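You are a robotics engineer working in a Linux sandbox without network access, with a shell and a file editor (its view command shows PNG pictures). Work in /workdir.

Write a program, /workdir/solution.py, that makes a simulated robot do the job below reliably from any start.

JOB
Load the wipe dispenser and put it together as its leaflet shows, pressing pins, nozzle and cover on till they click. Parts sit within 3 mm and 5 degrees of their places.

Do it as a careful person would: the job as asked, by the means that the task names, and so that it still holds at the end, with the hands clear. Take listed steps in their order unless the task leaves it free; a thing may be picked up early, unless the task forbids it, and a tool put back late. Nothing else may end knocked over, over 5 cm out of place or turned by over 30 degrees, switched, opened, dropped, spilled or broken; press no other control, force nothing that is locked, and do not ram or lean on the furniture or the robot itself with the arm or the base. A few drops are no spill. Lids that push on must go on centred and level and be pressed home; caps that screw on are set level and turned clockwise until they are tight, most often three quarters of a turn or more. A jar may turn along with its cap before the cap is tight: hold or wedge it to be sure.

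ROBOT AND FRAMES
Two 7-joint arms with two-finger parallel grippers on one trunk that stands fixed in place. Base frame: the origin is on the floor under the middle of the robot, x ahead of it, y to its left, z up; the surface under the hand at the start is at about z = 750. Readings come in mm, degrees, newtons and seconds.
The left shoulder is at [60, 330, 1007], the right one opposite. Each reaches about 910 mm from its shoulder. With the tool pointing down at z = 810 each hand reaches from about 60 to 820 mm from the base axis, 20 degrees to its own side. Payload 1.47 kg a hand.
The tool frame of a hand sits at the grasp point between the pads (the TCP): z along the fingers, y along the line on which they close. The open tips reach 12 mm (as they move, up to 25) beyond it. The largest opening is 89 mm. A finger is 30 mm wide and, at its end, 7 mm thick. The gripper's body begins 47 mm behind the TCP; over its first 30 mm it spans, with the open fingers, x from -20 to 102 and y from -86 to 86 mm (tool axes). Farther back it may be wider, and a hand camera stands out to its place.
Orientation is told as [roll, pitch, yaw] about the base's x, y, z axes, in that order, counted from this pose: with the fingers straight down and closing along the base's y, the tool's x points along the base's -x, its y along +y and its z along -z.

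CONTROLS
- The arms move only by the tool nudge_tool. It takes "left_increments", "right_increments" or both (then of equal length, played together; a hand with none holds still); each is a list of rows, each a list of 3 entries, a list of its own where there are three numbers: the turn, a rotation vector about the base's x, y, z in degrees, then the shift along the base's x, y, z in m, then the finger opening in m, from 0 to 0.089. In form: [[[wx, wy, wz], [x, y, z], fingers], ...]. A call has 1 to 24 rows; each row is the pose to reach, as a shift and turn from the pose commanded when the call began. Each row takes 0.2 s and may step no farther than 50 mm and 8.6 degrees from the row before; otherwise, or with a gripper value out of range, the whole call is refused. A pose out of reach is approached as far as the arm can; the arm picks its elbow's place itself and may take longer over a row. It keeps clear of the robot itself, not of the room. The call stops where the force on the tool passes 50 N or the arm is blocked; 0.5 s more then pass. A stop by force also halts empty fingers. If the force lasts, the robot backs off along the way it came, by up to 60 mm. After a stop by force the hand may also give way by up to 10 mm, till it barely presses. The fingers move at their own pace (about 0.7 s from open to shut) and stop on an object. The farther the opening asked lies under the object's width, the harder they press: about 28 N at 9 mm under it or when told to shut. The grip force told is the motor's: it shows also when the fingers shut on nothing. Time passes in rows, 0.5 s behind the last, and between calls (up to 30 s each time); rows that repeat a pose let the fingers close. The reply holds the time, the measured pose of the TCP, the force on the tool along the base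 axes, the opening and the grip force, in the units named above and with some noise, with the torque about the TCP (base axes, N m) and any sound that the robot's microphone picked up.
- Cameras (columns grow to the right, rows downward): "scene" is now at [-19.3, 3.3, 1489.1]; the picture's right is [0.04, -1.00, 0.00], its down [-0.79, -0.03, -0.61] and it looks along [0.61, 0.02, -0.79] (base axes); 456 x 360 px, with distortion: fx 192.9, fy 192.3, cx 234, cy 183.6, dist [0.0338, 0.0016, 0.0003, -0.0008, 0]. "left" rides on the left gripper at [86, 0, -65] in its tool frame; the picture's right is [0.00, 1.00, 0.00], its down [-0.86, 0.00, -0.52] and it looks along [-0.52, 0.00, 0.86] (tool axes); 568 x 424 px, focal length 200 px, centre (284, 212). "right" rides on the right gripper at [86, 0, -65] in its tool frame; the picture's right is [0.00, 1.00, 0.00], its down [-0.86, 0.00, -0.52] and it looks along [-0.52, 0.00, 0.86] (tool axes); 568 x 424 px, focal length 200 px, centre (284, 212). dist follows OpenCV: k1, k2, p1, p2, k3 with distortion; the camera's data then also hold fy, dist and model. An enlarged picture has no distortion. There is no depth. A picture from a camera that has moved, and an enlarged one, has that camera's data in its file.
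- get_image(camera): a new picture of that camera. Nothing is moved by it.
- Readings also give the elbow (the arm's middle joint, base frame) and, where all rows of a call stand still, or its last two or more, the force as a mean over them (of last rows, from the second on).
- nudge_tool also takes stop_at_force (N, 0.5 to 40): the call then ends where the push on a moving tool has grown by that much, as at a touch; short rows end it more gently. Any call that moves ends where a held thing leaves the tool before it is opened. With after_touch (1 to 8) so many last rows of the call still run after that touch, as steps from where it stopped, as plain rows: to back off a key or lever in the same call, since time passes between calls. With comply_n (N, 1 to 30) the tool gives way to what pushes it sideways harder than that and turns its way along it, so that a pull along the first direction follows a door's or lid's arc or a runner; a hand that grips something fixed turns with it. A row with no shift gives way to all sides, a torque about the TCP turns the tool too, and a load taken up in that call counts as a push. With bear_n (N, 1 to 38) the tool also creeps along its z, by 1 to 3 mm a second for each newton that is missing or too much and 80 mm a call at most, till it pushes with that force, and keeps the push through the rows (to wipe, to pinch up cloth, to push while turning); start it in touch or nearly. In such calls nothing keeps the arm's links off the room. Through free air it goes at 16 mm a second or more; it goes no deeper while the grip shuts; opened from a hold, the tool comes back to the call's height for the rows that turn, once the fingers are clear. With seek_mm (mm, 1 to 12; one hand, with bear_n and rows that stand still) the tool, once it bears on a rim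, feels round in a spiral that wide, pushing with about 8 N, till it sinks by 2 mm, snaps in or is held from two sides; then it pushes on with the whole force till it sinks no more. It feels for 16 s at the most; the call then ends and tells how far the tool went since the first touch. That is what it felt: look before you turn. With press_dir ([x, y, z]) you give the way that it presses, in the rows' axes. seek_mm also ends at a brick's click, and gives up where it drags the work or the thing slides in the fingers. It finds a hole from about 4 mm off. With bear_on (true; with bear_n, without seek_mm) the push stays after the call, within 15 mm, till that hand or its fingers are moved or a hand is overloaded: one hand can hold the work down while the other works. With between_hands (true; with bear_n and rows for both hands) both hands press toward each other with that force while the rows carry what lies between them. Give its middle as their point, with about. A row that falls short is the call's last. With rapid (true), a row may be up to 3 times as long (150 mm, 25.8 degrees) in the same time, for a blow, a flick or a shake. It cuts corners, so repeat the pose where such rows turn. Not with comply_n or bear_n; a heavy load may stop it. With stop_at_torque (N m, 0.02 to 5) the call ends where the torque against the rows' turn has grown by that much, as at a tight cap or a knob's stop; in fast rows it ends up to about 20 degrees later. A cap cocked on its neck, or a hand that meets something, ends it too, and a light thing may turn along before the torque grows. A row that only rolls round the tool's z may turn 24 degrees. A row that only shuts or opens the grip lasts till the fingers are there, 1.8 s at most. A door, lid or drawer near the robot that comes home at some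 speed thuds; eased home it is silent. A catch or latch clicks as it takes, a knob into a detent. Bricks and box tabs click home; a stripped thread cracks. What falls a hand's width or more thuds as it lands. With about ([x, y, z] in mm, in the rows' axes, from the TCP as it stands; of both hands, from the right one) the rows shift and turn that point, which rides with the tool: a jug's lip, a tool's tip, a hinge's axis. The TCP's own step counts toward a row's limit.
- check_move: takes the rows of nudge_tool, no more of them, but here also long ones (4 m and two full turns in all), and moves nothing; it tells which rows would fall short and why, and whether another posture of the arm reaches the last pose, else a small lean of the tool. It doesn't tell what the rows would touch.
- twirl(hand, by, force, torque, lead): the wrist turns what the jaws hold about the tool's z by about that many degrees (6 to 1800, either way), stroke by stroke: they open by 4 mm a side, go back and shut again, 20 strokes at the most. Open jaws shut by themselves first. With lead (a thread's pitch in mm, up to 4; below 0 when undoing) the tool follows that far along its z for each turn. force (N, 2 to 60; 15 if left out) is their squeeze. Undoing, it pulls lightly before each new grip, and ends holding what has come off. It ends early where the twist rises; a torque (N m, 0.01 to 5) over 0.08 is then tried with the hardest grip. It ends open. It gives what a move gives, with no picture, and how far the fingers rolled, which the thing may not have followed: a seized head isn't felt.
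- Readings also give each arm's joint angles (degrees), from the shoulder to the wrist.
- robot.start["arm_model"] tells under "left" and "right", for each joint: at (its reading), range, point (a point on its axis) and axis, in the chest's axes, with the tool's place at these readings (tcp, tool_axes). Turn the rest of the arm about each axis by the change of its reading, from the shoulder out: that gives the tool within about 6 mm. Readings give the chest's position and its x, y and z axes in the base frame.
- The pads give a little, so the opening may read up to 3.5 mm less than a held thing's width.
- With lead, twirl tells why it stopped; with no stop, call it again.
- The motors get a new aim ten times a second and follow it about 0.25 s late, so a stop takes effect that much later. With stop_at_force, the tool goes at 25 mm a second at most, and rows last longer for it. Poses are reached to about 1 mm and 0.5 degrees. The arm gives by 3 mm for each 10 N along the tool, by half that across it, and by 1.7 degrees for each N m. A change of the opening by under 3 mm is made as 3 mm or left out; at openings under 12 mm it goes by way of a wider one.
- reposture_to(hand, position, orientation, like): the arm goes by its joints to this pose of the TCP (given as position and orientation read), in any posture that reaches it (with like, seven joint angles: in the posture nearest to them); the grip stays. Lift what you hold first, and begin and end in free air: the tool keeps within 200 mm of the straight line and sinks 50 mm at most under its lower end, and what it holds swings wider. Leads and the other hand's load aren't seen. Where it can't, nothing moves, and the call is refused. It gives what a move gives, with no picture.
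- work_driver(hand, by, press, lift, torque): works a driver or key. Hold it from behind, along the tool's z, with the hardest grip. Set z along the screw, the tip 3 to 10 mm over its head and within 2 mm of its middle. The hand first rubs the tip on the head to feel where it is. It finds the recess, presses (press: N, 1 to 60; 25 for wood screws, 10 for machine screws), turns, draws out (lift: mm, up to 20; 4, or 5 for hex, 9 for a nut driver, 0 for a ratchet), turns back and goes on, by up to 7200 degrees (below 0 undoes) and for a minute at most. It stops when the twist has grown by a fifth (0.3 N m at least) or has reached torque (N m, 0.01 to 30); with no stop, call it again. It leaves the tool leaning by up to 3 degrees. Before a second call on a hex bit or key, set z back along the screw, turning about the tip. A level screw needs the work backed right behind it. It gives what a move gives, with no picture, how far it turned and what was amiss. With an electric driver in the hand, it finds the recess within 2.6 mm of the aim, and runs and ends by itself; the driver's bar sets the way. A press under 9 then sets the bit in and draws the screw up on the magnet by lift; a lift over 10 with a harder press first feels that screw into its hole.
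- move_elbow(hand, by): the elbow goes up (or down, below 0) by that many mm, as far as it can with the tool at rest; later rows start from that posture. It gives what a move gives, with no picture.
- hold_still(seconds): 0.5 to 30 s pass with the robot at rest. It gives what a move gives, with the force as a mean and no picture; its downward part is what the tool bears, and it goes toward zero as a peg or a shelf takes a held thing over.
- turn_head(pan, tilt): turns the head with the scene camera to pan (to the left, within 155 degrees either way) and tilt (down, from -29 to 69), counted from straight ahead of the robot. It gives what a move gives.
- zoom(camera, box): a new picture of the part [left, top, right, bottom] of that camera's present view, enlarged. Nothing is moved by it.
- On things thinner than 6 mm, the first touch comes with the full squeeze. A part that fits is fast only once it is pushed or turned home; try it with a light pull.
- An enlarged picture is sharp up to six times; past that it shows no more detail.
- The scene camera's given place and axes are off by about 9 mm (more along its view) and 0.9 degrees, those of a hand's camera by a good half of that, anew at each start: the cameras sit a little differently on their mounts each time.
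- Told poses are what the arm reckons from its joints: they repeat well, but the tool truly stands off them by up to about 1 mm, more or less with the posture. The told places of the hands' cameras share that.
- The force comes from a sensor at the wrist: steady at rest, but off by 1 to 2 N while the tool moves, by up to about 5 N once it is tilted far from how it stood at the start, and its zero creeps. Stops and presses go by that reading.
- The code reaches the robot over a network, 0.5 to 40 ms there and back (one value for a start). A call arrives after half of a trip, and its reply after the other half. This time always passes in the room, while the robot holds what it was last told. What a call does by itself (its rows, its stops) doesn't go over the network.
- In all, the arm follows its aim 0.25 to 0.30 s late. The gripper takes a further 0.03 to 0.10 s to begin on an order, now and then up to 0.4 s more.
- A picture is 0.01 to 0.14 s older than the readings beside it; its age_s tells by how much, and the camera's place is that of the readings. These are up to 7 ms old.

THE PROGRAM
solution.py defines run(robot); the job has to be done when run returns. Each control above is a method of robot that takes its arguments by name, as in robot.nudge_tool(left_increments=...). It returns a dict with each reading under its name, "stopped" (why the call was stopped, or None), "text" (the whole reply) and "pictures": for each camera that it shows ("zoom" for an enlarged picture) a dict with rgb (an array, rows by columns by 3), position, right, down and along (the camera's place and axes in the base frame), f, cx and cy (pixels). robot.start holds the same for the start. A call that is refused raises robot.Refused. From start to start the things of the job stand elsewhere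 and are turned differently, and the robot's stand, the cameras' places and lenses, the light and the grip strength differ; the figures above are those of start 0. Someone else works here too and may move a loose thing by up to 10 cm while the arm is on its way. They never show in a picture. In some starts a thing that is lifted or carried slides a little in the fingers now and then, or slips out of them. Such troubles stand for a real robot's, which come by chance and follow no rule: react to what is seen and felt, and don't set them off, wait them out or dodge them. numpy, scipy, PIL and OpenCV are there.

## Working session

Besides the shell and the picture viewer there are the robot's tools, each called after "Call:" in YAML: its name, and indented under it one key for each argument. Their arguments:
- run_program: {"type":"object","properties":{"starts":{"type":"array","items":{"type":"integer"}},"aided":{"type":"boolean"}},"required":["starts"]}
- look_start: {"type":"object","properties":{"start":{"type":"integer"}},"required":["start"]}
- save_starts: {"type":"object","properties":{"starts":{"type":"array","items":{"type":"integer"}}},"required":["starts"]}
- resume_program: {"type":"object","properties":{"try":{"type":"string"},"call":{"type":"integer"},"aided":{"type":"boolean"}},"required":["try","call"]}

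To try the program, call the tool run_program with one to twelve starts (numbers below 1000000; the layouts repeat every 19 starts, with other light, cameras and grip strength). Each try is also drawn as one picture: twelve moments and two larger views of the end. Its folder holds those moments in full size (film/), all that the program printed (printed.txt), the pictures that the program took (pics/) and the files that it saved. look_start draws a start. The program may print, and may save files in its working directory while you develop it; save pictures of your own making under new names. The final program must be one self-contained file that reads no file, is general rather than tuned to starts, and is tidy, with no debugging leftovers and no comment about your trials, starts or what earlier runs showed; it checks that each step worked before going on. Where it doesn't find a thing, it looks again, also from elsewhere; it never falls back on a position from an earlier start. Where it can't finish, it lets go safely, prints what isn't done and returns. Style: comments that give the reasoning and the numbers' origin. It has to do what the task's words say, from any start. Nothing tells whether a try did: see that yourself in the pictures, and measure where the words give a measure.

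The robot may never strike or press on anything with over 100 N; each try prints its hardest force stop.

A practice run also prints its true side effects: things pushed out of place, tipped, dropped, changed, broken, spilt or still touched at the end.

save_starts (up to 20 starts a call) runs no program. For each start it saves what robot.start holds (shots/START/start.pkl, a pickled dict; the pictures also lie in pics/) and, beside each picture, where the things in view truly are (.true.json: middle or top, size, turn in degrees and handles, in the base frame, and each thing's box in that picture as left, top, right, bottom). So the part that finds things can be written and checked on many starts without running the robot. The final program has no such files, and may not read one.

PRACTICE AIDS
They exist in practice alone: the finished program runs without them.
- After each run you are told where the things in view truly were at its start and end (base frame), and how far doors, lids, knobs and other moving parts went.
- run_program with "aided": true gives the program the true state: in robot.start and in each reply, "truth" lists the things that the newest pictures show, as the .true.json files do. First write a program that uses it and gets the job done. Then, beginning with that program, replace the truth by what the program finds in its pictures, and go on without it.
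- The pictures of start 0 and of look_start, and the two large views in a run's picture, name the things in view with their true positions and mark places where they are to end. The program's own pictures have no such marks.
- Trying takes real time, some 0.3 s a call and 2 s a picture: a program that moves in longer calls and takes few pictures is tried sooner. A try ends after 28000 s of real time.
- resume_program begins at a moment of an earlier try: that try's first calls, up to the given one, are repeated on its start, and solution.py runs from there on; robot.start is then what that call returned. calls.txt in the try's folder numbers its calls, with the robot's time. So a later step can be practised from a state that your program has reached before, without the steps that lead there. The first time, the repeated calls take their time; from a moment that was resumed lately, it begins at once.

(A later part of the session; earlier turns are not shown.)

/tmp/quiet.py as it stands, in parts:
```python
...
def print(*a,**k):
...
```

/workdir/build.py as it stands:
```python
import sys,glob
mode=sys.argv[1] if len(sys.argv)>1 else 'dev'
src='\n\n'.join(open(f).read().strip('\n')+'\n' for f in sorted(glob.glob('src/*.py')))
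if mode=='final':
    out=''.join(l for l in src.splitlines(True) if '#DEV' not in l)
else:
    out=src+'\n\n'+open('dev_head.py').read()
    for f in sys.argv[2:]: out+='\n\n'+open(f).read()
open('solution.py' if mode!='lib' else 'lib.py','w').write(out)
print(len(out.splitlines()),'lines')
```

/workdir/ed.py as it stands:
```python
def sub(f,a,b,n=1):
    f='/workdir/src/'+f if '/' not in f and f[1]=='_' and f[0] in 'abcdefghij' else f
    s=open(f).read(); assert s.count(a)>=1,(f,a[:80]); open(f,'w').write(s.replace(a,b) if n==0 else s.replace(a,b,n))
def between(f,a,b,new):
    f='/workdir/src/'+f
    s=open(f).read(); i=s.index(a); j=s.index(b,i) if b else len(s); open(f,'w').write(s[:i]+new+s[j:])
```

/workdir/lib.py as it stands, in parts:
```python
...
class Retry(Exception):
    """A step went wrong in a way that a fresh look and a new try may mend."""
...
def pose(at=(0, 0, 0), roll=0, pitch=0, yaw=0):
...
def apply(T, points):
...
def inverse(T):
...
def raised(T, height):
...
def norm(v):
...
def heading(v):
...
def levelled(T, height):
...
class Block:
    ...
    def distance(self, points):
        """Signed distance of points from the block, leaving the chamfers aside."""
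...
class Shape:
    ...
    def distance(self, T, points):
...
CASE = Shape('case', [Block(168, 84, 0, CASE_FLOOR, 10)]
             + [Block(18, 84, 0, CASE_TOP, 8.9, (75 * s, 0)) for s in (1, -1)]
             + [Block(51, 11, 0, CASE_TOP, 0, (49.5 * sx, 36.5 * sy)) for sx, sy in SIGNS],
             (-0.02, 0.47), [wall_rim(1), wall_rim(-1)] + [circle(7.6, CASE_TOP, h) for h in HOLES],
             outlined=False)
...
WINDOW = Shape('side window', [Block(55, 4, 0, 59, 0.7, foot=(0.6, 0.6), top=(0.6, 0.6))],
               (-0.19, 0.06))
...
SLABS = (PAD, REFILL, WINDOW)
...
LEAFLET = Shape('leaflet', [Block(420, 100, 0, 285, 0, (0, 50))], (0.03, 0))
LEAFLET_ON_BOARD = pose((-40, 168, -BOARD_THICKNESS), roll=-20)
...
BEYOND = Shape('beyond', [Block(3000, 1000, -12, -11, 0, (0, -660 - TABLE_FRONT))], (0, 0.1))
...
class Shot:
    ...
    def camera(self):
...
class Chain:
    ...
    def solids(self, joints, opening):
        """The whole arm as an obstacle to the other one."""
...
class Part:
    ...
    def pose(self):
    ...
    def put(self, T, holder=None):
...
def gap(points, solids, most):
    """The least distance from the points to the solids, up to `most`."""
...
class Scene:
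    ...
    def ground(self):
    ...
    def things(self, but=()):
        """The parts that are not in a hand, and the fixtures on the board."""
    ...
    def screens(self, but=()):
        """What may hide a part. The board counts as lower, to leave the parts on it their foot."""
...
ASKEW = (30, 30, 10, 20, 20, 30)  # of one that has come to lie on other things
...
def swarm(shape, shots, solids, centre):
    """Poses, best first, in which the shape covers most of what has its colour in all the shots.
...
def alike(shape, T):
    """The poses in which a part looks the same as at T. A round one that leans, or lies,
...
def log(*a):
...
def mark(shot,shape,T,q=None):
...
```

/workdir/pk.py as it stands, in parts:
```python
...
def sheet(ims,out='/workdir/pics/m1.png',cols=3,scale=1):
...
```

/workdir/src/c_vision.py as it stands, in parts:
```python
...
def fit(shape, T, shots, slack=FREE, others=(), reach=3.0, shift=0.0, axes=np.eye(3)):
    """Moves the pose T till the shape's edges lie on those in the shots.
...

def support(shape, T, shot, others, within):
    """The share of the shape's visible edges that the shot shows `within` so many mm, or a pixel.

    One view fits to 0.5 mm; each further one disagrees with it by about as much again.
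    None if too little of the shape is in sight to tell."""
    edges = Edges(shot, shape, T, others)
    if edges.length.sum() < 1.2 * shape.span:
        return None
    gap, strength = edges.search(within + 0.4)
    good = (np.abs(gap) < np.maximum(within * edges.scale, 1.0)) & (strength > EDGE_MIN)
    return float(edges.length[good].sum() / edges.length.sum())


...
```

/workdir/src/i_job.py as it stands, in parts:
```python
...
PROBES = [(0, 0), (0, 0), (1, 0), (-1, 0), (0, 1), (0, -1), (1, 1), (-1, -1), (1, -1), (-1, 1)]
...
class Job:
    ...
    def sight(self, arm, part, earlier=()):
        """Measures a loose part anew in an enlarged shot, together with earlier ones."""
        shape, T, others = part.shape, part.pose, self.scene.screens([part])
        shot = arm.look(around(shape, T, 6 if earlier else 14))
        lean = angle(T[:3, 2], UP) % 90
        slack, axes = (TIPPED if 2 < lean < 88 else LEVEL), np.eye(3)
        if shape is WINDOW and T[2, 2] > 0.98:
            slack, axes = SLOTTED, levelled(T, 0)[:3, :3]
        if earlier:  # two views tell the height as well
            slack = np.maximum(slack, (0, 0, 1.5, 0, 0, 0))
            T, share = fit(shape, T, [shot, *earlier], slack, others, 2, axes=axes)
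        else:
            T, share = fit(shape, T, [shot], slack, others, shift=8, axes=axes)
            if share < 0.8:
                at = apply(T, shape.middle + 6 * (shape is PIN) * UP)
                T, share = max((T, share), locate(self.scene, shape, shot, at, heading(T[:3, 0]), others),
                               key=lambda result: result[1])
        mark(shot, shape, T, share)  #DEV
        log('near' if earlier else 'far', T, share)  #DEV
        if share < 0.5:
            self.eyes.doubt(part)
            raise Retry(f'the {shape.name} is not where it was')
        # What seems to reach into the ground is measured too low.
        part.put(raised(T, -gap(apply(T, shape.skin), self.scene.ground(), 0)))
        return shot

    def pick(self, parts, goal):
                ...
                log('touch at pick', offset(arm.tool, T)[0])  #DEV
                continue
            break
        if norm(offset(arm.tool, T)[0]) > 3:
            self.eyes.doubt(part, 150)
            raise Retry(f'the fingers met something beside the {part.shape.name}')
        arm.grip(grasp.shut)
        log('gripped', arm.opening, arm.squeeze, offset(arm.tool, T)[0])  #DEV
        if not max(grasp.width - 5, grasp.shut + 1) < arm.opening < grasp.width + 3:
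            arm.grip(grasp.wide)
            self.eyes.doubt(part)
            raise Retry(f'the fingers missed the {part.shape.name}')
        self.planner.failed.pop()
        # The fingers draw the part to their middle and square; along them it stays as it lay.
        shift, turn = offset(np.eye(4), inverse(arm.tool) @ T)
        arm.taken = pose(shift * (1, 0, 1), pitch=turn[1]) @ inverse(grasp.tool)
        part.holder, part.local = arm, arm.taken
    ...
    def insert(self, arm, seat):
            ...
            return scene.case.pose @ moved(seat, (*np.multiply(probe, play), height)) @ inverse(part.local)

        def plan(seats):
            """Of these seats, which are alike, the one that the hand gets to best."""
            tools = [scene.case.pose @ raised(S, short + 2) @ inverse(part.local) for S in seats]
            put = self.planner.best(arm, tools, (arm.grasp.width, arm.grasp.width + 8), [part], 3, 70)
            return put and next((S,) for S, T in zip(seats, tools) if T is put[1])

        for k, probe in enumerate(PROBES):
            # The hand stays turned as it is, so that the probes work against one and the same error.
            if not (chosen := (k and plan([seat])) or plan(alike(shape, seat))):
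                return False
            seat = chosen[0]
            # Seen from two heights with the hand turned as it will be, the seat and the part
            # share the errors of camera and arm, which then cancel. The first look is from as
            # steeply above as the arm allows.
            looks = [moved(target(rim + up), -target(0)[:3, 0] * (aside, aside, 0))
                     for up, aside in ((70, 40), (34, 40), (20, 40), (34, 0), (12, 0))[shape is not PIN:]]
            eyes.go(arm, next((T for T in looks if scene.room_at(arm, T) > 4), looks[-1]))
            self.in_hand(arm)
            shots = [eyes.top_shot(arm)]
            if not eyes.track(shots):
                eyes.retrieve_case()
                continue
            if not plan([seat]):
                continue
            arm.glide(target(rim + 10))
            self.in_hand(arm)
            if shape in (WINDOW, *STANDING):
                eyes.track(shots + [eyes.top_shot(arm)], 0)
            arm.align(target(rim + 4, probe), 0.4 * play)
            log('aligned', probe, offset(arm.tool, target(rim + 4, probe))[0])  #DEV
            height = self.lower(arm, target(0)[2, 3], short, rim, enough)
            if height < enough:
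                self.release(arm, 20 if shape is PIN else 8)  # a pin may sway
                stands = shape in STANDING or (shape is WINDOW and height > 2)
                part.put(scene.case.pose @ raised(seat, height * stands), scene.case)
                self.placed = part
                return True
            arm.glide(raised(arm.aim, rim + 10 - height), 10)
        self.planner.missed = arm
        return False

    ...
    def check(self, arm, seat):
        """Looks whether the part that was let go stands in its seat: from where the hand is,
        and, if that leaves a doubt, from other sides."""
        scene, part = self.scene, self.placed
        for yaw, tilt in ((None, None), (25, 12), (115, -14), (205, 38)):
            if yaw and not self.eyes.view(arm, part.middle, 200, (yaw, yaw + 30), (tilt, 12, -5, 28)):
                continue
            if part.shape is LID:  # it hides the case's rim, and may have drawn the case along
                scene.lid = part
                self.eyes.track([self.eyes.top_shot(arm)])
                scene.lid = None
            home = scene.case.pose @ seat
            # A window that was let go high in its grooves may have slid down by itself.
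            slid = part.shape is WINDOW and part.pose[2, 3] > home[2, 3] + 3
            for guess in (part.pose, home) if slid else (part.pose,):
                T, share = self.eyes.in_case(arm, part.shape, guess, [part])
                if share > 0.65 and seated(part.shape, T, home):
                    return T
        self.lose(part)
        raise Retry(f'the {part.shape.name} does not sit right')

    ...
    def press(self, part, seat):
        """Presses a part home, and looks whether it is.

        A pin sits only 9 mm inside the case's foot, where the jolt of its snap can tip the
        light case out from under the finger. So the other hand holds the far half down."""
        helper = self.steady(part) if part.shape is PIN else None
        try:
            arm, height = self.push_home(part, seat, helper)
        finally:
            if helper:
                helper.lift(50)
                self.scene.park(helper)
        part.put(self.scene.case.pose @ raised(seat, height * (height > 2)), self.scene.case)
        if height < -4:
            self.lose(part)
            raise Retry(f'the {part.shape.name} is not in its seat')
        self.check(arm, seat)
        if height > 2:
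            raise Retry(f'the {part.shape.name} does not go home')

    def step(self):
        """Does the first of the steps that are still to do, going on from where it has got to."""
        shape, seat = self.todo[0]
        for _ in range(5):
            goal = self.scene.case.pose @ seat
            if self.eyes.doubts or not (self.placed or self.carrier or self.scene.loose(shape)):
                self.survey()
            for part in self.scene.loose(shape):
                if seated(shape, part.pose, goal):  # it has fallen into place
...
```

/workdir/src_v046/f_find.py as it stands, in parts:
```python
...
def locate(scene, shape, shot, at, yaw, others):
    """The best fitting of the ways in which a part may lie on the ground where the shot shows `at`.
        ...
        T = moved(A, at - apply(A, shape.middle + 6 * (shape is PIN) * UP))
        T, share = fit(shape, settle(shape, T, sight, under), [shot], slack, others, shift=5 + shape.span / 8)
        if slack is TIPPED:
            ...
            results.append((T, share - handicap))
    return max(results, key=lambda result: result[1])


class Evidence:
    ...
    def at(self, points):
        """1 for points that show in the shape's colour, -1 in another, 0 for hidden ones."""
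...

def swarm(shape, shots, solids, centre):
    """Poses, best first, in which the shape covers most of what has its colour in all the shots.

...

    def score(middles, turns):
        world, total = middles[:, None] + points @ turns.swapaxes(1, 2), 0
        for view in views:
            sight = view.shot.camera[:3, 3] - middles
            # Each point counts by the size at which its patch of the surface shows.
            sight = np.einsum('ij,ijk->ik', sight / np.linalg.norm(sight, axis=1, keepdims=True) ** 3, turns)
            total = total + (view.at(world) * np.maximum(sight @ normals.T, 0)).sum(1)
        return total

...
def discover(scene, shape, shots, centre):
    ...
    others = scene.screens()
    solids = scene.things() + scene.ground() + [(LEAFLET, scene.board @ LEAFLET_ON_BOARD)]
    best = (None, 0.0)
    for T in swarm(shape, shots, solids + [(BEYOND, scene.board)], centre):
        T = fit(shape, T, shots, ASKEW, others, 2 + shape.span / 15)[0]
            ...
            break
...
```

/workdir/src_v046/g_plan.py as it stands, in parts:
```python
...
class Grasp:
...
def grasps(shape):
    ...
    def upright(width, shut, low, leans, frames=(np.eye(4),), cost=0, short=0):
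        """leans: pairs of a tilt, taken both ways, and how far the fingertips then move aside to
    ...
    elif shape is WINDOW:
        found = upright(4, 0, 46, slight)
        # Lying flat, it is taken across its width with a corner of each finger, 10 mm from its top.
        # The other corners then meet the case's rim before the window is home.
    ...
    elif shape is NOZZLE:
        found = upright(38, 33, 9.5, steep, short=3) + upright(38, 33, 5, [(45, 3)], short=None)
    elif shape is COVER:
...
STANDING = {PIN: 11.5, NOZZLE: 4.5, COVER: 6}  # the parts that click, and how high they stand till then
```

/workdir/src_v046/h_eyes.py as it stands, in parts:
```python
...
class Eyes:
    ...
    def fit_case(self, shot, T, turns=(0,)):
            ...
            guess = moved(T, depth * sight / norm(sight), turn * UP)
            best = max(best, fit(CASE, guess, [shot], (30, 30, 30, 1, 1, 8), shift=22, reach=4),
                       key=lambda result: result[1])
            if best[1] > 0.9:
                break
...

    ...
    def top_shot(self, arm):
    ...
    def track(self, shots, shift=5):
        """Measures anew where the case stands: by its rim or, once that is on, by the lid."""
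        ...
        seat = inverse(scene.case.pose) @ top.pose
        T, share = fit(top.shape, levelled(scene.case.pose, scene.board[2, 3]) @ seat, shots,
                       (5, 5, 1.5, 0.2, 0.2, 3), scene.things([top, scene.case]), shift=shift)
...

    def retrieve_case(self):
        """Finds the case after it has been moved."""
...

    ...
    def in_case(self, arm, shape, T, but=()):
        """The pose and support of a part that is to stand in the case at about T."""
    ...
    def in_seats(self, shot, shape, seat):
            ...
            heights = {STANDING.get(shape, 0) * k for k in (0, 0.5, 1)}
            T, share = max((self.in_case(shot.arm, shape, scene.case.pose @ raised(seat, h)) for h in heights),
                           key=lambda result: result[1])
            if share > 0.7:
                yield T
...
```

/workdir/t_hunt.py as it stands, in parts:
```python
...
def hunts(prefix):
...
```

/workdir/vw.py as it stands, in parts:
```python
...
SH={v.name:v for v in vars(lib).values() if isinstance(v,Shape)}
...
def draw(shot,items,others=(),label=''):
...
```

```bash
cd /workdir; cat > /tmp/e1.py <<'E'
from ed import *
between('h_eyes.py','        T, share = fit(top.shape, levelled(scene.case.pose','    def retrieve_case','''        last, others = levelled(scene.case.pose, scene.board[2, 3]) @ seat, scene.things([top, scene.case])
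        T, share = last, 0.0
        # Arm and camera may err by 2 mm in height; a fit that starts that far off finds the near edges only.
        for height, coarse in itertools.product((0, 1.5, -1.5), sorted({0, shift})):
            T, share = better((T, share), fit(top.shape, raised(last, height), shots, (5, 5, 1.5, 0.2, 0.2, 3),
                                              others, shift=coarse))
            if share > 0.95:
                break
        for shot in shots: mark(shot, top.shape, T, share)  #DEV
        log('track', T @ inverse(seat), share, len(shots))  #DEV
        if share > 0.75:  # the two long edges alone, which leave a shift along them open, give up to 0.7
            scene.case.put(T @ inverse(seat))
        return share > 0.75

''')
sub('c_vision.py','def support(shape','''def better(*fits):
    """Of these (pose, support) pairs the best supported one."""
    return max(fits, key=lambda result: result[1])


def support(shape''')
sub('h_eyes.py','''            best = max(best, fit(CASE, guess, [shot], (30, 30, 30, 1, 1, 8), shift=22, reach=4),
                       key=lambda result: result[1])
''','''            best = better(best, fit(CASE, guess, [shot], (30, 30, 30, 1, 1, 8), shift=22, reach=4))
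''')
sub('h_eyes.py','''            T, share = max((self.in_case(shot.arm, shape, scene.case.pose @ raised(seat, h)) for h in heights),
                           key=lambda result: result[1])
''','''            T, share = better(*(self.in_case(shot.arm, shape, scene.case.pose @ raised(seat, h)) for h in heights))
''')
sub('f_find.py','    return max(results, key=lambda result: result[1])','    return better(*results)')
sub('i_job.py','''                T, share = max((T, share), locate(self.scene, shape, shot, at, heading(T[:3, 0]), others),
                               key=lambda result: result[1])
''','''                T, share = better((T, share), locate(self.scene, shape, shot, at, heading(T[:3, 0]), others))
''')
sub('i_job.py','''            if not eyes.track(shots):
                eyes.retrieve_case()
                continue
''','''            # If it shows badly from here, the case is measured from elsewhere; after that, it is felt for.
            if not eyes.track(shots) and retrieved != k - 1:
                eyes.retrieve_case()
                retrieved = k
                continue
''')
sub('i_job.py','''        for k, probe in enumerate(PROBES):
''','''        retrieved = None
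        for k, probe in enumerate(PROBES):
''')
sub('i_job.py','''                scene.lid = None
            home''','''                scene.lid = None
            elif yaw:
                self.eyes.track([self.eyes.top_shot(arm)])
            home''')
between('i_job.py','''        part.put(self.scene.case.pose @ raised(seat, height * (height > 2))''','    def step(self)','''        if height > -4:
            part.put(self.scene.case.pose @ raised(seat, height * (height > 2)), self.scene.case)
        if part.shape in STANDING and not any(a.clicks for a in self.arms):  # is the case where it seems?
            self.eyes.retrieve_case()
            arm = self.scene.active
        self.check(arm, seat)
        if not -4 < height < 2:
            raise Retry(f'the {part.shape.name} does not go home')

''')
# nozzle grip
sub('g_plan.py','found = upright(38, 33, 9.5, steep, short=3) + upright(38, 33, 5, [(45, 3)], short=None)','found = upright(38, 29, 9.5, steep, short=3) + upright(38, 29, 5, [(45, 3)], short=None)')
sub('i_job.py','if not max(grasp.width - 5, grasp.shut + 1) < arm.opening < grasp.width + 3:','if not (grasp.shut + 1 if grasp.shut else grasp.width - 5) < arm.opening < grasp.width + 3:')
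# window
sub('g_plan.py','        found = upright(4, 0, 46, slight)\n','        found = upright(4, 0, 46, slight, short=2.5)  # any lower, the inner finger would rub on the plate\n')
sub('i_job.py','(shape is WINDOW and height > 2)','(shape is WINDOW and height > 5)')
E
python3 /tmp/e1.py; grep -n "better(" src/*.py | wc -l; sed -n '/def lower/,/return height/p' src/i_job.py | head -5; awk '$1>=150 && $1<=330' runs/047_start171/log.txt | grep -n 'window\|in case\|STATE' | cut -c1-140
```

```text
6
    def lower(self, arm, home, short, rim, enough):
        """Lowers the held part by touch; returns how far it then is over its seat.

        home is the tool's height with the part in its seat. Under the rim, rubbing may end
        a move early, so it goes on with a little more force."""
26: 172 lowered side window True 57.25 [0.  0.4 0.1]
29: 174 lowered side window True -0.45 [-0.4  1.3 -0.1]
32: 177 in case [-0.2 36.8 12.2 | -0.0 0.0 180.0] 0.74
33: 177 STATE 5
34: 177 pick side window left [555.3 376.9 831.2 | -0.2 0.1 180.0] 4 20 0
56: 196 lowered side window True -0.33 [-0.4  0.5  0.7]
59: 199 in case [-0.1 -36.0 11.8 | -0.0 0.0 -179.8] 0.77
60: 199 STATE 6
88: 223 in case [0.0 -0.0 66.1 | -0.4 0.0 0.0] 0.97
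89: 223 STATE 7
126: 250 in case [73.9 29.3 69.2 | -0.0 -0.5 -165.0] 1.0
178: 282 in case [75.1 29.1 61.6 | -0.1 0.1 0.0] 1.0
179: 282 STATE 8
222: 313 in case [75.1 -29.2 68.5 | -0.2 -1.7 120.0] 1.0
```

```bash
cd /workdir; cat t_hunt.py t_h1.py x_drop.py; grep 'hunt\|spot\|RETRY' runs/047_start172/log.txt | awk '$1>500' | cut -c1-140 | head -20
```

```text
from vw import *
import time
def hunts(prefix):
    for d in sorted(glob.glob(f'/workdir/runs/{prefix}*/shots.pkl')):
        R=pickle.load(open(d,'rb'))
        for k,h in enumerate(R.get('hunts',[])):
            sc=Scene([]); sc.board=h['board']
            for n,T,inside in h['parts']:
                p=Part(SH[n],T); sc.parts.append(p)
                if n=='case': sc.case=p
            shots=[mkshot(R['shots'][n]) for n in h['shots']]
            tr={tuple(np.round(x['centre'])) for n in h['shots'] for x in R['shots'][n]['truth'] or [] if h['shape'] in x['name']}
            tr=[np.array(c) for c in tr if all(norm(p.middle-c)>8 for p in sc.parts if p.shape is SH[h['shape']])]
            yield d.split('/')[-2],k,h,sc,shots,tr
if __name__=='__main__':
  for pre in sys.argv[1:]:
    for name,k,h,sc,shots,tr in hunts(pre):
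        sh=SH[h['shape']]; t0=time.time(); T,q=discover(sc,sh,shots,h['point'])
        near=[c for c in tr if np.abs(c-h['point'])[:2].max()<150]
        e=min([norm(apply(T,sh.middle)-c) for c in tr] or [999]) if T is not None else -1
        print(name,k,sh.name,'near' if near else 'away','q %.2f (was %.2f) err %.0f'%(q,h['share'],e),'%.0fs'%(time.time()-t0),flush=True)
from t_hunt import *
for name,k,h,sc,shots,tr in hunts('046'):
    print(k,h["shape"],h["point"].round(),h["call"])
    if h["call"] not in (732,791): continue
    sh=SH[h['shape']]
    others=sc.screens(); solids=sc.things()+sc.ground()+[(LEAFLET,sc.board@LEAFLET_ON_BOARD)]
    print(fmt(sc.board))
    for i,T in enumerate(swarm(sh,shots,solids+[(BEYOND,sc.board)],h['point'])):
        if i>9: break
        T2=fit(sh,T,shots,ASKEW,others,2+sh.span/15)[0]
        print(apply(T,sh.middle).round(),T[:3,2].round(2),'->',apply(T2,sh.middle).round(),T2[:3,2].round(2),[round(support(sh,T2,s,others,1.0) or 0,2) for s in shots],round(gap(apply(T2,sh.skin),solids,9),1),round(gap(apply(T2,sh.skin),solids[-1:],9),1))
import zlib
DROP={'now':False,'set':None,'g':None}
PICK=lambda g: set(g.choice(4,1).tolist())|{4,5}
def hook(job,k):
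    if DROP['set'] is None:
        g=DROP['g']=np.random.default_rng(zlib.crc32(START[0]['pictures']['scene']['rgb'].tobytes()))
        DROP['set']=PICK(g); print('drops',sorted(DROP['set']))
    DROP['now']=k in DROP['set']
_swing=Arm.swing
def swing(self,target,joints):
    if not(self.held and DROP['now']): return _swing(self,target,joints)
    DROP['now']=False; g=DROP['g']
    way=[self.chain.place(q)[0] for q in np.linspace(self.joints,joints,8)[1:-1]]
    P=[T for e in zip([self.aim,*way],[*way,target]) for T in line(*e,45)]
    k=int(len(P)*g.uniform(0.45,1.0))
    if k>16: self.play(P[:k-12]); P=P[k-12:]; k=12
    P=(P+[P[-1]]*4)[:k+4]; w=min(self.opening+25,89)
    rows=[[t.tolist(),(s/1000).tolist(),(w if i>=k-2 else self.order)/1000] for i,(s,t) in enumerate(offset(self.aim,T) for T in P)]
    self.note(self.robot.nudge_tool(**{f'{self.side}_increments':rows})); self.aim=self.tool; trace(self,len(rows),'DROP')
    raise Slipped('DROPPED '+self.held.shape.name)
Arm.swing=swing
 523 RETRY the nozzle slipped out of the fingers
 531 spot nozzle [501.2 -117.5 762.1 | -0.0 0.0 -89.9] 0.48
 540 hunt nozzle [574.93 -98.42 797.17] None 0.0 3
 543 spot nozzle [499.5 -121.3 762.1 | 0.0 -0.0 -89.9] 0.9
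 548 RETRY the nozzle is not where it was
 558 spot nozzle [498.5 -118.4 762.1 | 0.0 -0.0 -89.9] 0.55
 567 hunt nozzle [ 499.45 -121.31  797.17] None 0.0 3
 570 spot nozzle [499.7 -120.2 762.1 | 0.0 -0.0 -89.9] 0.92
 575 RETRY the nozzle is not where it was
 585 spot nozzle [499.1 -118.4 762.1 | 0.0 -0.0 -89.9] 0.54
 594 hunt nozzle [ 499.68 -120.22  797.17] None 0.0 3
 598 spot nozzle [500.0 -120.6 762.1 | 0.0 -0.0 -89.9] 0.52
 604 spot nozzle [499.9 -112.7 762.1 | -0.0 -0.0 -89.9] 0.53
 610 spot nozzle [498.2 -115.7 762.1 | -0.0 0.0 -89.9] 0.48
 614 spot nozzle [503.2 -116.7 762.2 | -0.0 -0.0 -89.9] 0.63
 624 spot nozzle [496.5 -119.2 762.1 | 0.0 -0.0 -89.9] 0.4
 628 spot nozzle [502.3 -118.8 762.1 | 0.0 -0.0 -89.9] 0.47
 653 hunt nozzle [ 499.11 -116.19  797.17] None 0.0 3
 662 hunt nozzle [ 499.12 -118.19  797.17] None 0.0 3
 671 hunt nozzle [ 499.11 -112.19  797.17] None 0.0 3
```

```bash
cd /workdir; python3 build.py lib; cat > t_h1.py <<'E'
from t_hunt import *
for name,k,h,sc,shots,tr in hunts(sys.argv[1]):
    if h["call"] not in eval(sys.argv[2]): continue
    print(k,h["shape"],h["point"].round(),h["call"],tr)
    sh=SH[h['shape']]
    others=sc.screens(); solids=sc.things()+sc.ground()+[(LEAFLET,sc.board@LEAFLET_ON_BOARD)]
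    for i,T in enumerate(swarm(sh,shots,solids+[(BEYOND,sc.board)],h['point'])):
        if i>5: break
        T2=fit(sh,T,shots,ASKEW,others,2+sh.span/15)[0]
        print(apply(T,sh.middle).round(),T[:3,2].round(2),'->',apply(T2,sh.middle).round(),T2[:3,2].round(2),[round(support(sh,T2,s,others,1.0) or 0,2) for s in shots],round(gap(apply(T2,sh.skin),solids,9),1),round(gap(apply(T2,sh.skin),solids[-1:],9),1))
        if i==0: sheet([draw(s,[(sh,T2)],others) for s in shots],cols=3,scale=0.9)
E
OMP_NUM_THREADS=1 python3 t_h1.py 047_start172 "(540,567)"; grep -n "def sheet" -A12 pk.py | head -20
```

```text
2238 lines
0 nozzle [575. -98. 797.] 540 []
[ 499. -117.  764.] [ 0.16 -0.17  0.97] -> [ 499. -118.  764.] [ 0.02 -0.03  1.  ] [0.9, 0.81, 0.97] -5.6 9
[ 498. -119.  764.] [0.19 0.49 0.85] -> [ 499. -119.  764.] [0.17 0.45 0.88] [0.92, 0.84, 0.94] -6.0 9
[ 499. -117.  765.] [-0.02 -0.1   1.  ] -> [ 499. -118.  764.] [ 0.01 -0.02  1.  ] [0.9, 0.81, 0.96] -5.4 9
[ 498. -119.  767.] [0.32 0.55 0.77] -> [ 499. -119.  764.] [0.19 0.44 0.88] [0.91, 0.84, 0.94] -6.0 9
[ 499. -118.  766.] [-0.24 -0.05  0.97] -> [ 499. -118.  764.] [-0.01 -0.03  1.  ] [0.9, 0.81, 0.96] -5.5 9
[ 500. -119.  766.] [-0.14  0.64  0.76] -> [ 499. -119.  764.] [0.   0.45 0.89] [0.97, 0.85, 0.9] -6.0 9
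1 nozzle [ 499. -121.  797.] 567 []
[ 499. -119.  768.] [-0.07  0.64  0.77] -> [ 499. -119.  763.] [-0.05  0.39  0.92] [0.89, 0.96, 0.93] -6.0 9
[ 499. -116.  767.] [-0.13 -0.34  0.93] -> [ 499. -118.  763.] [ 0.02 -0.07  1.  ] [0.9, 0.91, 1.0] -5.8 9
[ 499. -118.  764.] [0.05 0.54 0.84] -> [ 499. -119.  763.] [0.01 0.38 0.92] [0.89, 0.96, 0.93] -6.0 9
[ 499. -117.  767.] [-0.16 -0.29  0.94] -> [ 499. -118.  763.] [ 0.02 -0.07  1.  ] [0.9, 0.9, 1.0] -5.8 9
[ 498. -119.  765.] [0.43 0.3  0.85] -> [ 499. -119.  763.] [0.11 0.33 0.94] [0.87, 0.95, 0.92] -6.0 9
[ 498. -118.  764.] [0.5  0.07 0.86] -> [ 498. -118.  762.] [0.26 0.07 0.96] [0.71, 0.86, 0.91] -6.0 9
3:def sheet(ims,out='/workdir/pics/m1.png',cols=3,scale=1):
4-    ims=[np.ascontiguousarray(i) for i in ims]
5-    h=max(i.shape[0] for i in ims); w=max(i.shape[1] for i in ims); res=[]
6-    for i in ims:
7-        c=np.zeros((h,w,3),np.uint8); c[:i.shape[0],:i.shape[1]]=i; res.append(c)
8-    while len(res)%cols: res.append(np.zeros((h,w,3),np.uint8))
9-    m=np.vstack([np.hstack(res[i:i+cols]) for i in range(0,len(res),cols)])
10-    if scale!=1: m=cv2.resize(m,None,fx=scale,fy=scale,interpolation=cv2.INTER_AREA if scale<1 else cv2.INTER_CUBIC)
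11-    cv2.imwrite(out,m[...,::-1])
12-from scipy.spatial.transform import Rotation as Rot
13-R0=np.diag([-1.,1,-1])
14-def Rm(rpy): return Rot.from_euler('xyz',rpy,degrees=True).as_matrix()
15-def campose(p,cal=None):
```

View /workdir/pics/m1.png

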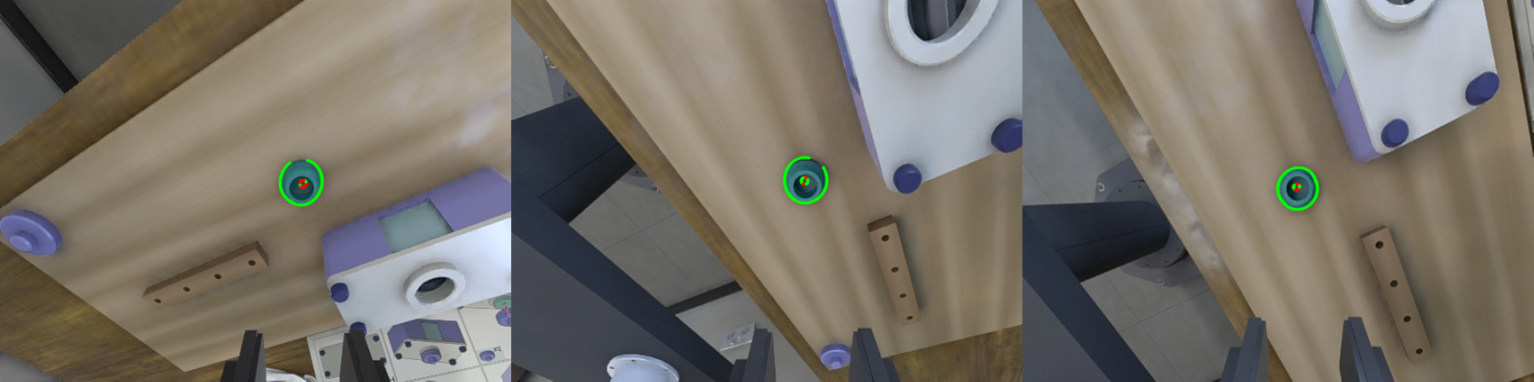

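```bash
cd /workdir; cat > /tmp/e2.py <<'E'
from ed import *
sub('f_find.py','def swarm(shape, shots, solids, centre):','def swarm(shape, shots, solids, ground, centre):')
sub('f_find.py','''        for view in views:
            sight = view.shot.camera[:3, 3] - middles
            # Each point counts by the size at which its patch of the surface shows.
            sight = np.einsum('ij,ijk->ik', sight / np.linalg.norm(sight, axis=1, keepdims=True) ** 3, turns)
            total = total + (view.at(world) * np.maximum(sight @ normals.T, 0)).sum(1)
''','''        buried = (np.min([s.distance(T, world) for s, T in ground], 0) < -1).sum(1)
        for view in views:
            sight = view.shot.camera[:3, 3] - middles
            far = np.linalg.norm(sight, axis=1)
            # Each point counts by the size at which its patch of the surface shows; one in the ground, against.
            facing = np.maximum(np.einsum('ij,ijk->ik', sight / far[:, None], turns) @ normals.T, 0)
            total = total + ((view.at(world) * facing).sum(1) - buried / 2) / far ** 2
''')
sub('f_find.py','swarm(shape, shots, solids + [(BEYOND, scene.board)], centre)','swarm(shape, shots, solids + [(BEYOND, scene.board)], scene.ground(), centre)')
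sub('/workdir/t_h1.py',"sc.board)],h['point'])","sc.board)],sc.ground(),h['point'])")
E
python3 /tmp/e2.py; python3 build.py lib; OMP_NUM_THREADS=1 python3 t_h1.py 047_start172 "(540,567)";  OMP_NUM_THREADS=1 python3 t_h1.py 046 "(732,)"
```

```text
2240 lines
0 nozzle [575. -98. 797.] 540 []
[ 501. -117.  772.] [-0.25  0.03  0.97] -> [ 499. -118.  764.] [-0.01  0.    1.  ] [0.91, 0.81, 0.97] -5.2 9
[ 501. -116.  774.] [-0.1  -0.27  0.96] -> [ 499. -118.  764.] [-0.01 -0.1   1.  ] [0.9, 0.79, 0.95] -6.0 9
[ 502. -117.  772.] [-0.13 -0.16  0.98] -> [ 499. -118.  764.] [-0.01 -0.08  1.  ] [0.9, 0.79, 0.95] -6.0 9
[ 501. -116.  772.] [-0.07 -0.21  0.97] -> [ 499. -118.  764.] [-0.01 -0.08  1.  ] [0.9, 0.79, 0.95] -6.0 9
[ 499. -118.  771.] [ 0.08 -0.02  1.  ] -> [ 499. -118.  764.] [ 0.01 -0.02  1.  ] [0.91, 0.81, 0.96] -5.4 9
[ 499. -115.  774.] [0.29 0.02 0.96] -> [ 499. -118.  764.] [0.1  0.   0.99] [0.9, 0.8, 0.98] -6.0 9
1 nozzle [ 499. -121.  797.] 567 []
[ 500. -117.  772.] [-0.41  0.02  0.91] -> [ 500. -119.  762.] [-0.27  0.16  0.95] [0.94, 0.85, 0.93] -6.0 9
[ 499. -118.  773.] [-0.36  0.4   0.85] -> [ 500. -119.  763.] [-0.24  0.29  0.93] [0.93, 0.92, 0.9] -6.0 9
[ 498. -118.  772.] [ 0.08 -0.01  1.  ] -> [ 499. -118.  763.] [ 0.02 -0.07  1.  ] [0.9, 0.9, 1.0] -5.8 9
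[ 499. -115.  773.] [ 0.02 -0.4   0.92] -> [ 499. -118.  763.] [ 0.02 -0.07  1.  ] [0.9, 0.9, 1.0] -5.9 9
[ 500. -116.  771.] [-0.24  0.06  0.97] -> [ 499. -118.  762.] [-0.08  0.05  1.  ] [0.86, 0.91, 1.0] -6.0 9
[ 499. -116.  772.] [ 0.12 -0.06  0.99] -> [ 499. -118.  763.] [ 0.02 -0.07  1.  ] [0.91, 0.9, 1.0] -5.8 9
7 nozzle [527.  37. 798.] 732 []
[627.  65. 778.] [-0.5   0.29  0.82] -> [627.  66. 776.] [-0.56  0.29  0.77] [0.54, 0.48, 0.65] -11.8 -11.8
[628.  67. 777.] [-0.7   0.27  0.66] -> [629.  67. 775.] [-0.75  0.19  0.63] [0.49, 0.61, 0.8] -11.5 -11.5
[629.  68. 777.] [-0.57 -0.51  0.64] -> [630.  69. 772.] [-0.62 -0.33  0.71] [0.53, 0.53, 0.72] -15.8 -15.8
[626.  66. 779.] [-0.51  0.22  0.83] -> [627.  66. 776.] [-0.56  0.3   0.77] [0.53, 0.49, 0.64] -11.7 -11.7
[630.  68. 775.] [-0.63  0.04  0.78] -> [630.  67. 773.] [-0.67  0.04  0.74] [0.43, 0.7, 0.66] -14.4 -14.4
[628.  68. 780.] [-0.31 -0.68  0.67] -> [629.  69. 773.] [-0.23 -0.47  0.85] [0.52, 0.59, 0.59] -16.3 -16.3
```

View /workdir/pics/m1.png

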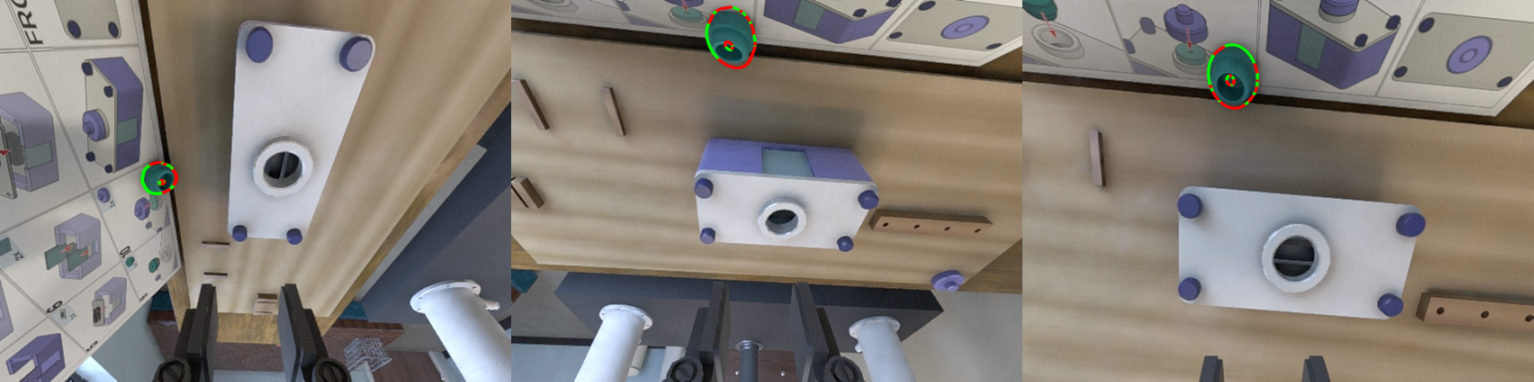

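```bash
cd /workdir; cat > /tmp/e3.py <<'E'
from ed import *
between('f_find.py','    best = (None, 0.0)\n    for T in swarm',None,'''    over = pose(shape.middle * 2, roll=180)
    best = (None, 0.0)
    for guess in swarm(shape, shots, solids + [(BEYOND, scene.board)], scene.ground(), centre):
        # Its colour alone hardly tells which way up a part is; a slab's two sides are alike.
        for T in (guess,) if shape in SLABS else (guess, guess @ over):
            T = fit(shape, T, shots, ASKEW, others, 2 + shape.span / 15)[0]
            share = np.median([support(shape, T, shot, others, 1.0) or 0.0 for shot in shots])
            if share > best[1] and -3.5 < gap(apply(T, shape.skin), solids, 9) < 5:  # it rests on something
                best = (T @ over if shape in SLABS and T[2, 2] < 0 else T, share)
        if best[1] > 0.92:
            break
    return best
''')
sub('/workdir/t_h1.py',"        T2=fit(sh,T,","        T=T@pose(sh.middle*2,roll=180)\n        T2=fit(sh,T,")
E
python3 /tmp/e3.py; python3 build.py lib; OMP_NUM_THREADS=1 python3 t_h1.py 047_start172 "(540,)";  OMP_NUM_THREADS=1 python3 t_h1.py 046 "(732,)"; ls runs/*/shots.pkl | wc -l; (OMP_NUM_THREADS=1 timeout 500 python3 t_hunt.py 043 047 > /tmp/h1.txt &  OMP_NUM_THREADS=1 timeout 500 python3 t_hunt.py 046 045 044 042 041 040 > /tmp/h2.txt; wait); cat /tmp/h1.txt /tmp/h2.txt
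```

```text
2240 lines
0 nozzle [575. -98. 797.] 540 []
[ 501. -117.  772.] [ 0.25 -0.03 -0.97] -> [ 499. -118.  771.] [ 0.01  0.01 -1.  ] [1.0, 0.99, 1.0] -0.5 9
[ 501. -116.  774.] [ 0.1   0.27 -0.96] -> [ 499. -118.  771.] [ 0.01  0.01 -1.  ] [1.0, 0.99, 1.0] -0.5 9
[ 502. -117.  772.] [ 0.13  0.16 -0.98] -> [ 499. -118.  771.] [ 0.01  0.01 -1.  ] [1.0, 0.99, 1.0] -0.5 9
[ 501. -116.  772.] [ 0.07  0.21 -0.97] -> [ 499. -118.  771.] [ 0.01  0.01 -1.  ] [1.0, 0.99, 1.0] -0.5 9
[ 499. -118.  771.] [-0.08  0.02 -1.  ] -> [ 499. -118.  771.] [ 0.01  0.01 -1.  ] [1.0, 0.99, 1.0] -0.4 9
[ 499. -115.  774.] [-0.29 -0.02 -0.96] -> [ 500. -118.  770.] [-0.1  -0.07 -0.99] [0.8, 0.85, 0.82] -2.9 9
7 nozzle [527.  37. 798.] 732 []
[627.  65. 778.] [ 0.5  -0.29 -0.82] -> [627.  68. 777.] [ 0.53 -0.09 -0.84] [0.46, 0.51, 0.6] -13.6 -13.6
[628.  67. 777.] [ 0.7  -0.27 -0.66] -> [627.  68. 775.] [ 0.66 -0.22 -0.72] [0.45, 0.54, 0.5] -13.0 -13.0
[629.  68. 777.] [ 0.57  0.51 -0.64] -> [628.  66. 776.] [ 0.56  0.41 -0.72] [0.46, 0.53, 0.34] -15.1 -15.1
[626.  66. 779.] [ 0.51 -0.22 -0.83] -> [626.  68. 778.] [ 0.55 -0.03 -0.84] [0.44, 0.63, 0.63] -12.7 -12.7
[630.  68. 775.] [ 0.63 -0.04 -0.78] -> [628.  68. 775.] [ 0.53 -0.03 -0.85] [0.44, 0.51, 0.61] -15.3 -15.3
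[628.  68. 780.] [ 0.31  0.68 -0.67] -> [629.  67. 775.] [ 0.26  0.66 -0.7 ] [0.48, 0.4, 0.48] -18.5 -18.5
125
043_start154 0 corner pin away q 0.00 (was 0.00) err -1 6s
043_start154 1 corner pin away q 0.97 (was 0.97) err 999 4s
043_start154 2 corner pin away q 1.00 (was 1.00) err 999 4s
043_start154 3 corner pin away q 1.00 (was 1.00) err 999 3s
043_start154 4 corner pin away q 1.00 (was 1.00) err 999 4s
043_start154 5 corner pin away q 1.00 (was 1.00) err 999 5s
043_start154 6 corner pin away q 0.93 (was 0.93) err 999 5s
043_start154 7 corner pin away q 0.66 (was 0.66) err 999 8s
043_start154 8 corner pin away q 0.00 (was 0.00) err -1 10s
043_start154 9 corner pin away q 0.00 (was 0.00) err -1 10s
043_start154 10 corner pin away q 0.00 (was 0.00) err -1 5s
043_start154 11 corner pin away q 0.00 (was 0.00) err -1 10s
043_start154 12 corner pin away q 0.15 (was 0.15) err 999 8s
043_start154 13 corner pin away q 0.00 (was 0.00) err -1 5s
043_start154 14 corner pin away q 0.00 (was 0.00) err -1 5s
043_start154 15 corner pin away q 0.00 (was 0.00) err -1 5s
043_start154 16 corner pin away q 0.60 (was 0.60) err 999 9s
043_start154 17 corner pin away q 0.00 (was 0.00) err -1 10s
043_start154 18 corner pin away q 0.00 (was 0.00) err -1 10s
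043_start154 19 corner pin away q 0.00 (was 0.00) err -1 10s
043_start154 20 corner pin away q 0.22 (was 0.22) err 999 10s
047_start172 0 nozzle away q 1.00 (was 0.00) err 999 3s
047_start172 1 nozzle away q 1.00 (was 0.00) err 999 3s
047_start172 2 nozzle away q 1.00 (was 0.00) err 999 3s
047_start172 3 nozzle away q 1.00 (was 0.00) err 999 3s
047_start172 4 nozzle away q 1.00 (was 0.00) err 999 3s
047_start172 5 nozzle away q 1.00 (was 0.00) err 999 3s
047_start172 6 nozzle away q 0.94 (was 0.00) err 999 4s
047_start172 7 nozzle away q 1.00 (was 0.00) err 999 3s
047_start172 8 nozzle away q 1.00 (was 0.00) err 999 4s
047_start172 9 nozzle away q 1.00 (was 0.00) err 999 3s
047_start172 10 nozzle away q 1.00 (was 0.00) err 999 3s
047_start172 11 nozzle away q 1.00 (was 0.00) err 999 3s
047_start172 12 nozzle away q 1.00 (was 0.00) err 999 4s
047_start173 0 corner pin away q 0.00 (was 0.00) err -1 7s
047_start176 0 corner pin away q 1.00 (was 1.00) err 999 3s
047_start177 0 lid away q 1.00 (was 0.99) err 999 4s
047_start177 1 lid away q 1.00 (was 1.00) err 999 4s
047_start180 0 corner pin away q 0.96 (was 0.96) err 999 3s
046_start154 0 corner pin away q 0.00 (was 0.00) err -1 6s
046_start154 1 corner pin away q 0.00 (was 0.00) err -1 10s
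046_start154 2 corner pin away q 0.00 (was 0.00) err -1 10s
046_start154 3 corner pin away q 0.00 (was 0.00) err -1 10s
046_start154 4 corner pin away q 0.82 (was 0.82) err 999 10s
046_start154 5 corner pin away q 0.00 (was 0.00) err -1 5s
046_start154 6 corner pin away q 0.94 (was 0.94) err 999 5s
046_start154 7 nozzle away q 0.00 (was 0.00) err -1 12s
046_start154 8 nozzle away q 0.00 (was 0.00) err -1 10s
046_start154 9 nozzle away q 0.00 (was 0.00) err -1 11s
046_start154 10 nozzle away q 0.00 (was 0.00) err -1 12s
046_start154 11 nozzle away q 0.00 (was 0.00) err -1 10s
046_start154 12 nozzle away q 0.00 (was 0.00) err -1 11s
046_start154 13 nozzle away q 0.00 (was 0.00) err -1 11s
046_start154 14 nozzle away q 0.00 (was 0.00) err -1 12s
046_start154 15 nozzle away q 0.00 (was 0.00) err -1 11s
046_start154 16 nozzle away q 0.00 (was 0.00) err -1 13s
046_start154 17 nozzle away q 0.00 (was 0.00) err -1 9s
046_start154 18 nozzle away q 0.00 (was 0.00) err -1 11s
045_start154 0 corner pin away q 0.00 (was 0.00) err -1 6s
045_start154 1 corner pin away q 0.00 (was 0.00) err -1 10s
045_start154 2 corner pin away q 0.00 (was 0.00) err -1 10s
045_start154 3 corner pin away q 0.00 (was 0.00) err -1 10s
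045_start154 4 corner pin away q 0.56 (was 0.56) err 999 9s
045_start154 5 corner pin away q 0.13 (was 0.13) err 999 8s
045_start154 6 corner pin away q 0.00 (was 0.00) err -1 8s
045_start154 7 corner pin away q 0.00 (was 0.00) err -1 4s
045_start154 8 corner pin away q 0.00 (was 0.00) err -1 4s
045_start154 9 corner pin away q 0.14 (was 0.14) err 999 7s
045_start154 10 corner pin away q 0.00 (was 0.00) err -1 8s
045_start154 11 corner pin away q 0.00 (was 0.00) err -1 8s
045_start154 12 corner pin away q 0.00 (was 0.00) err -1 4s
045_start154 13 corner pin away q 0.17 (was 0.17) err 999 8s
045_start154 14 corner pin away q 0.43 (was 0.43) err 999 8s
045_start154 15 corner pin away q 0.00 (was 0.00) err -1 8s
045_start154 16 corner pin away q 0.00 (was 0.00) err -1 4s
045_start154 17 corner pin away q 0.77 (was 0.77) err 999 7s
045_start154 18 corner pin away q 1.00 (was 1.00) err 999 5s
045_start154 19 corner pin away q 0.84 (was 0.84) err 999 6s
045_start154 20 corner pin away q 1.00 (was 1.00) err 999 3s
045_start154 21 corner pin away q 0.78 (was 0.78) err 999 6s
045_start154 22 corner pin away q 0.64 (was 0.64) err 999 6s
045_start154 23 corner pin away q 1.00 (was 1.00) err 999 4s
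045_start154 24 corner pin away q 0.97 (was 0.97) err 999 5s
042_start135 0 corner pin away q 0.00 (was 0.00) err -1 5s
```

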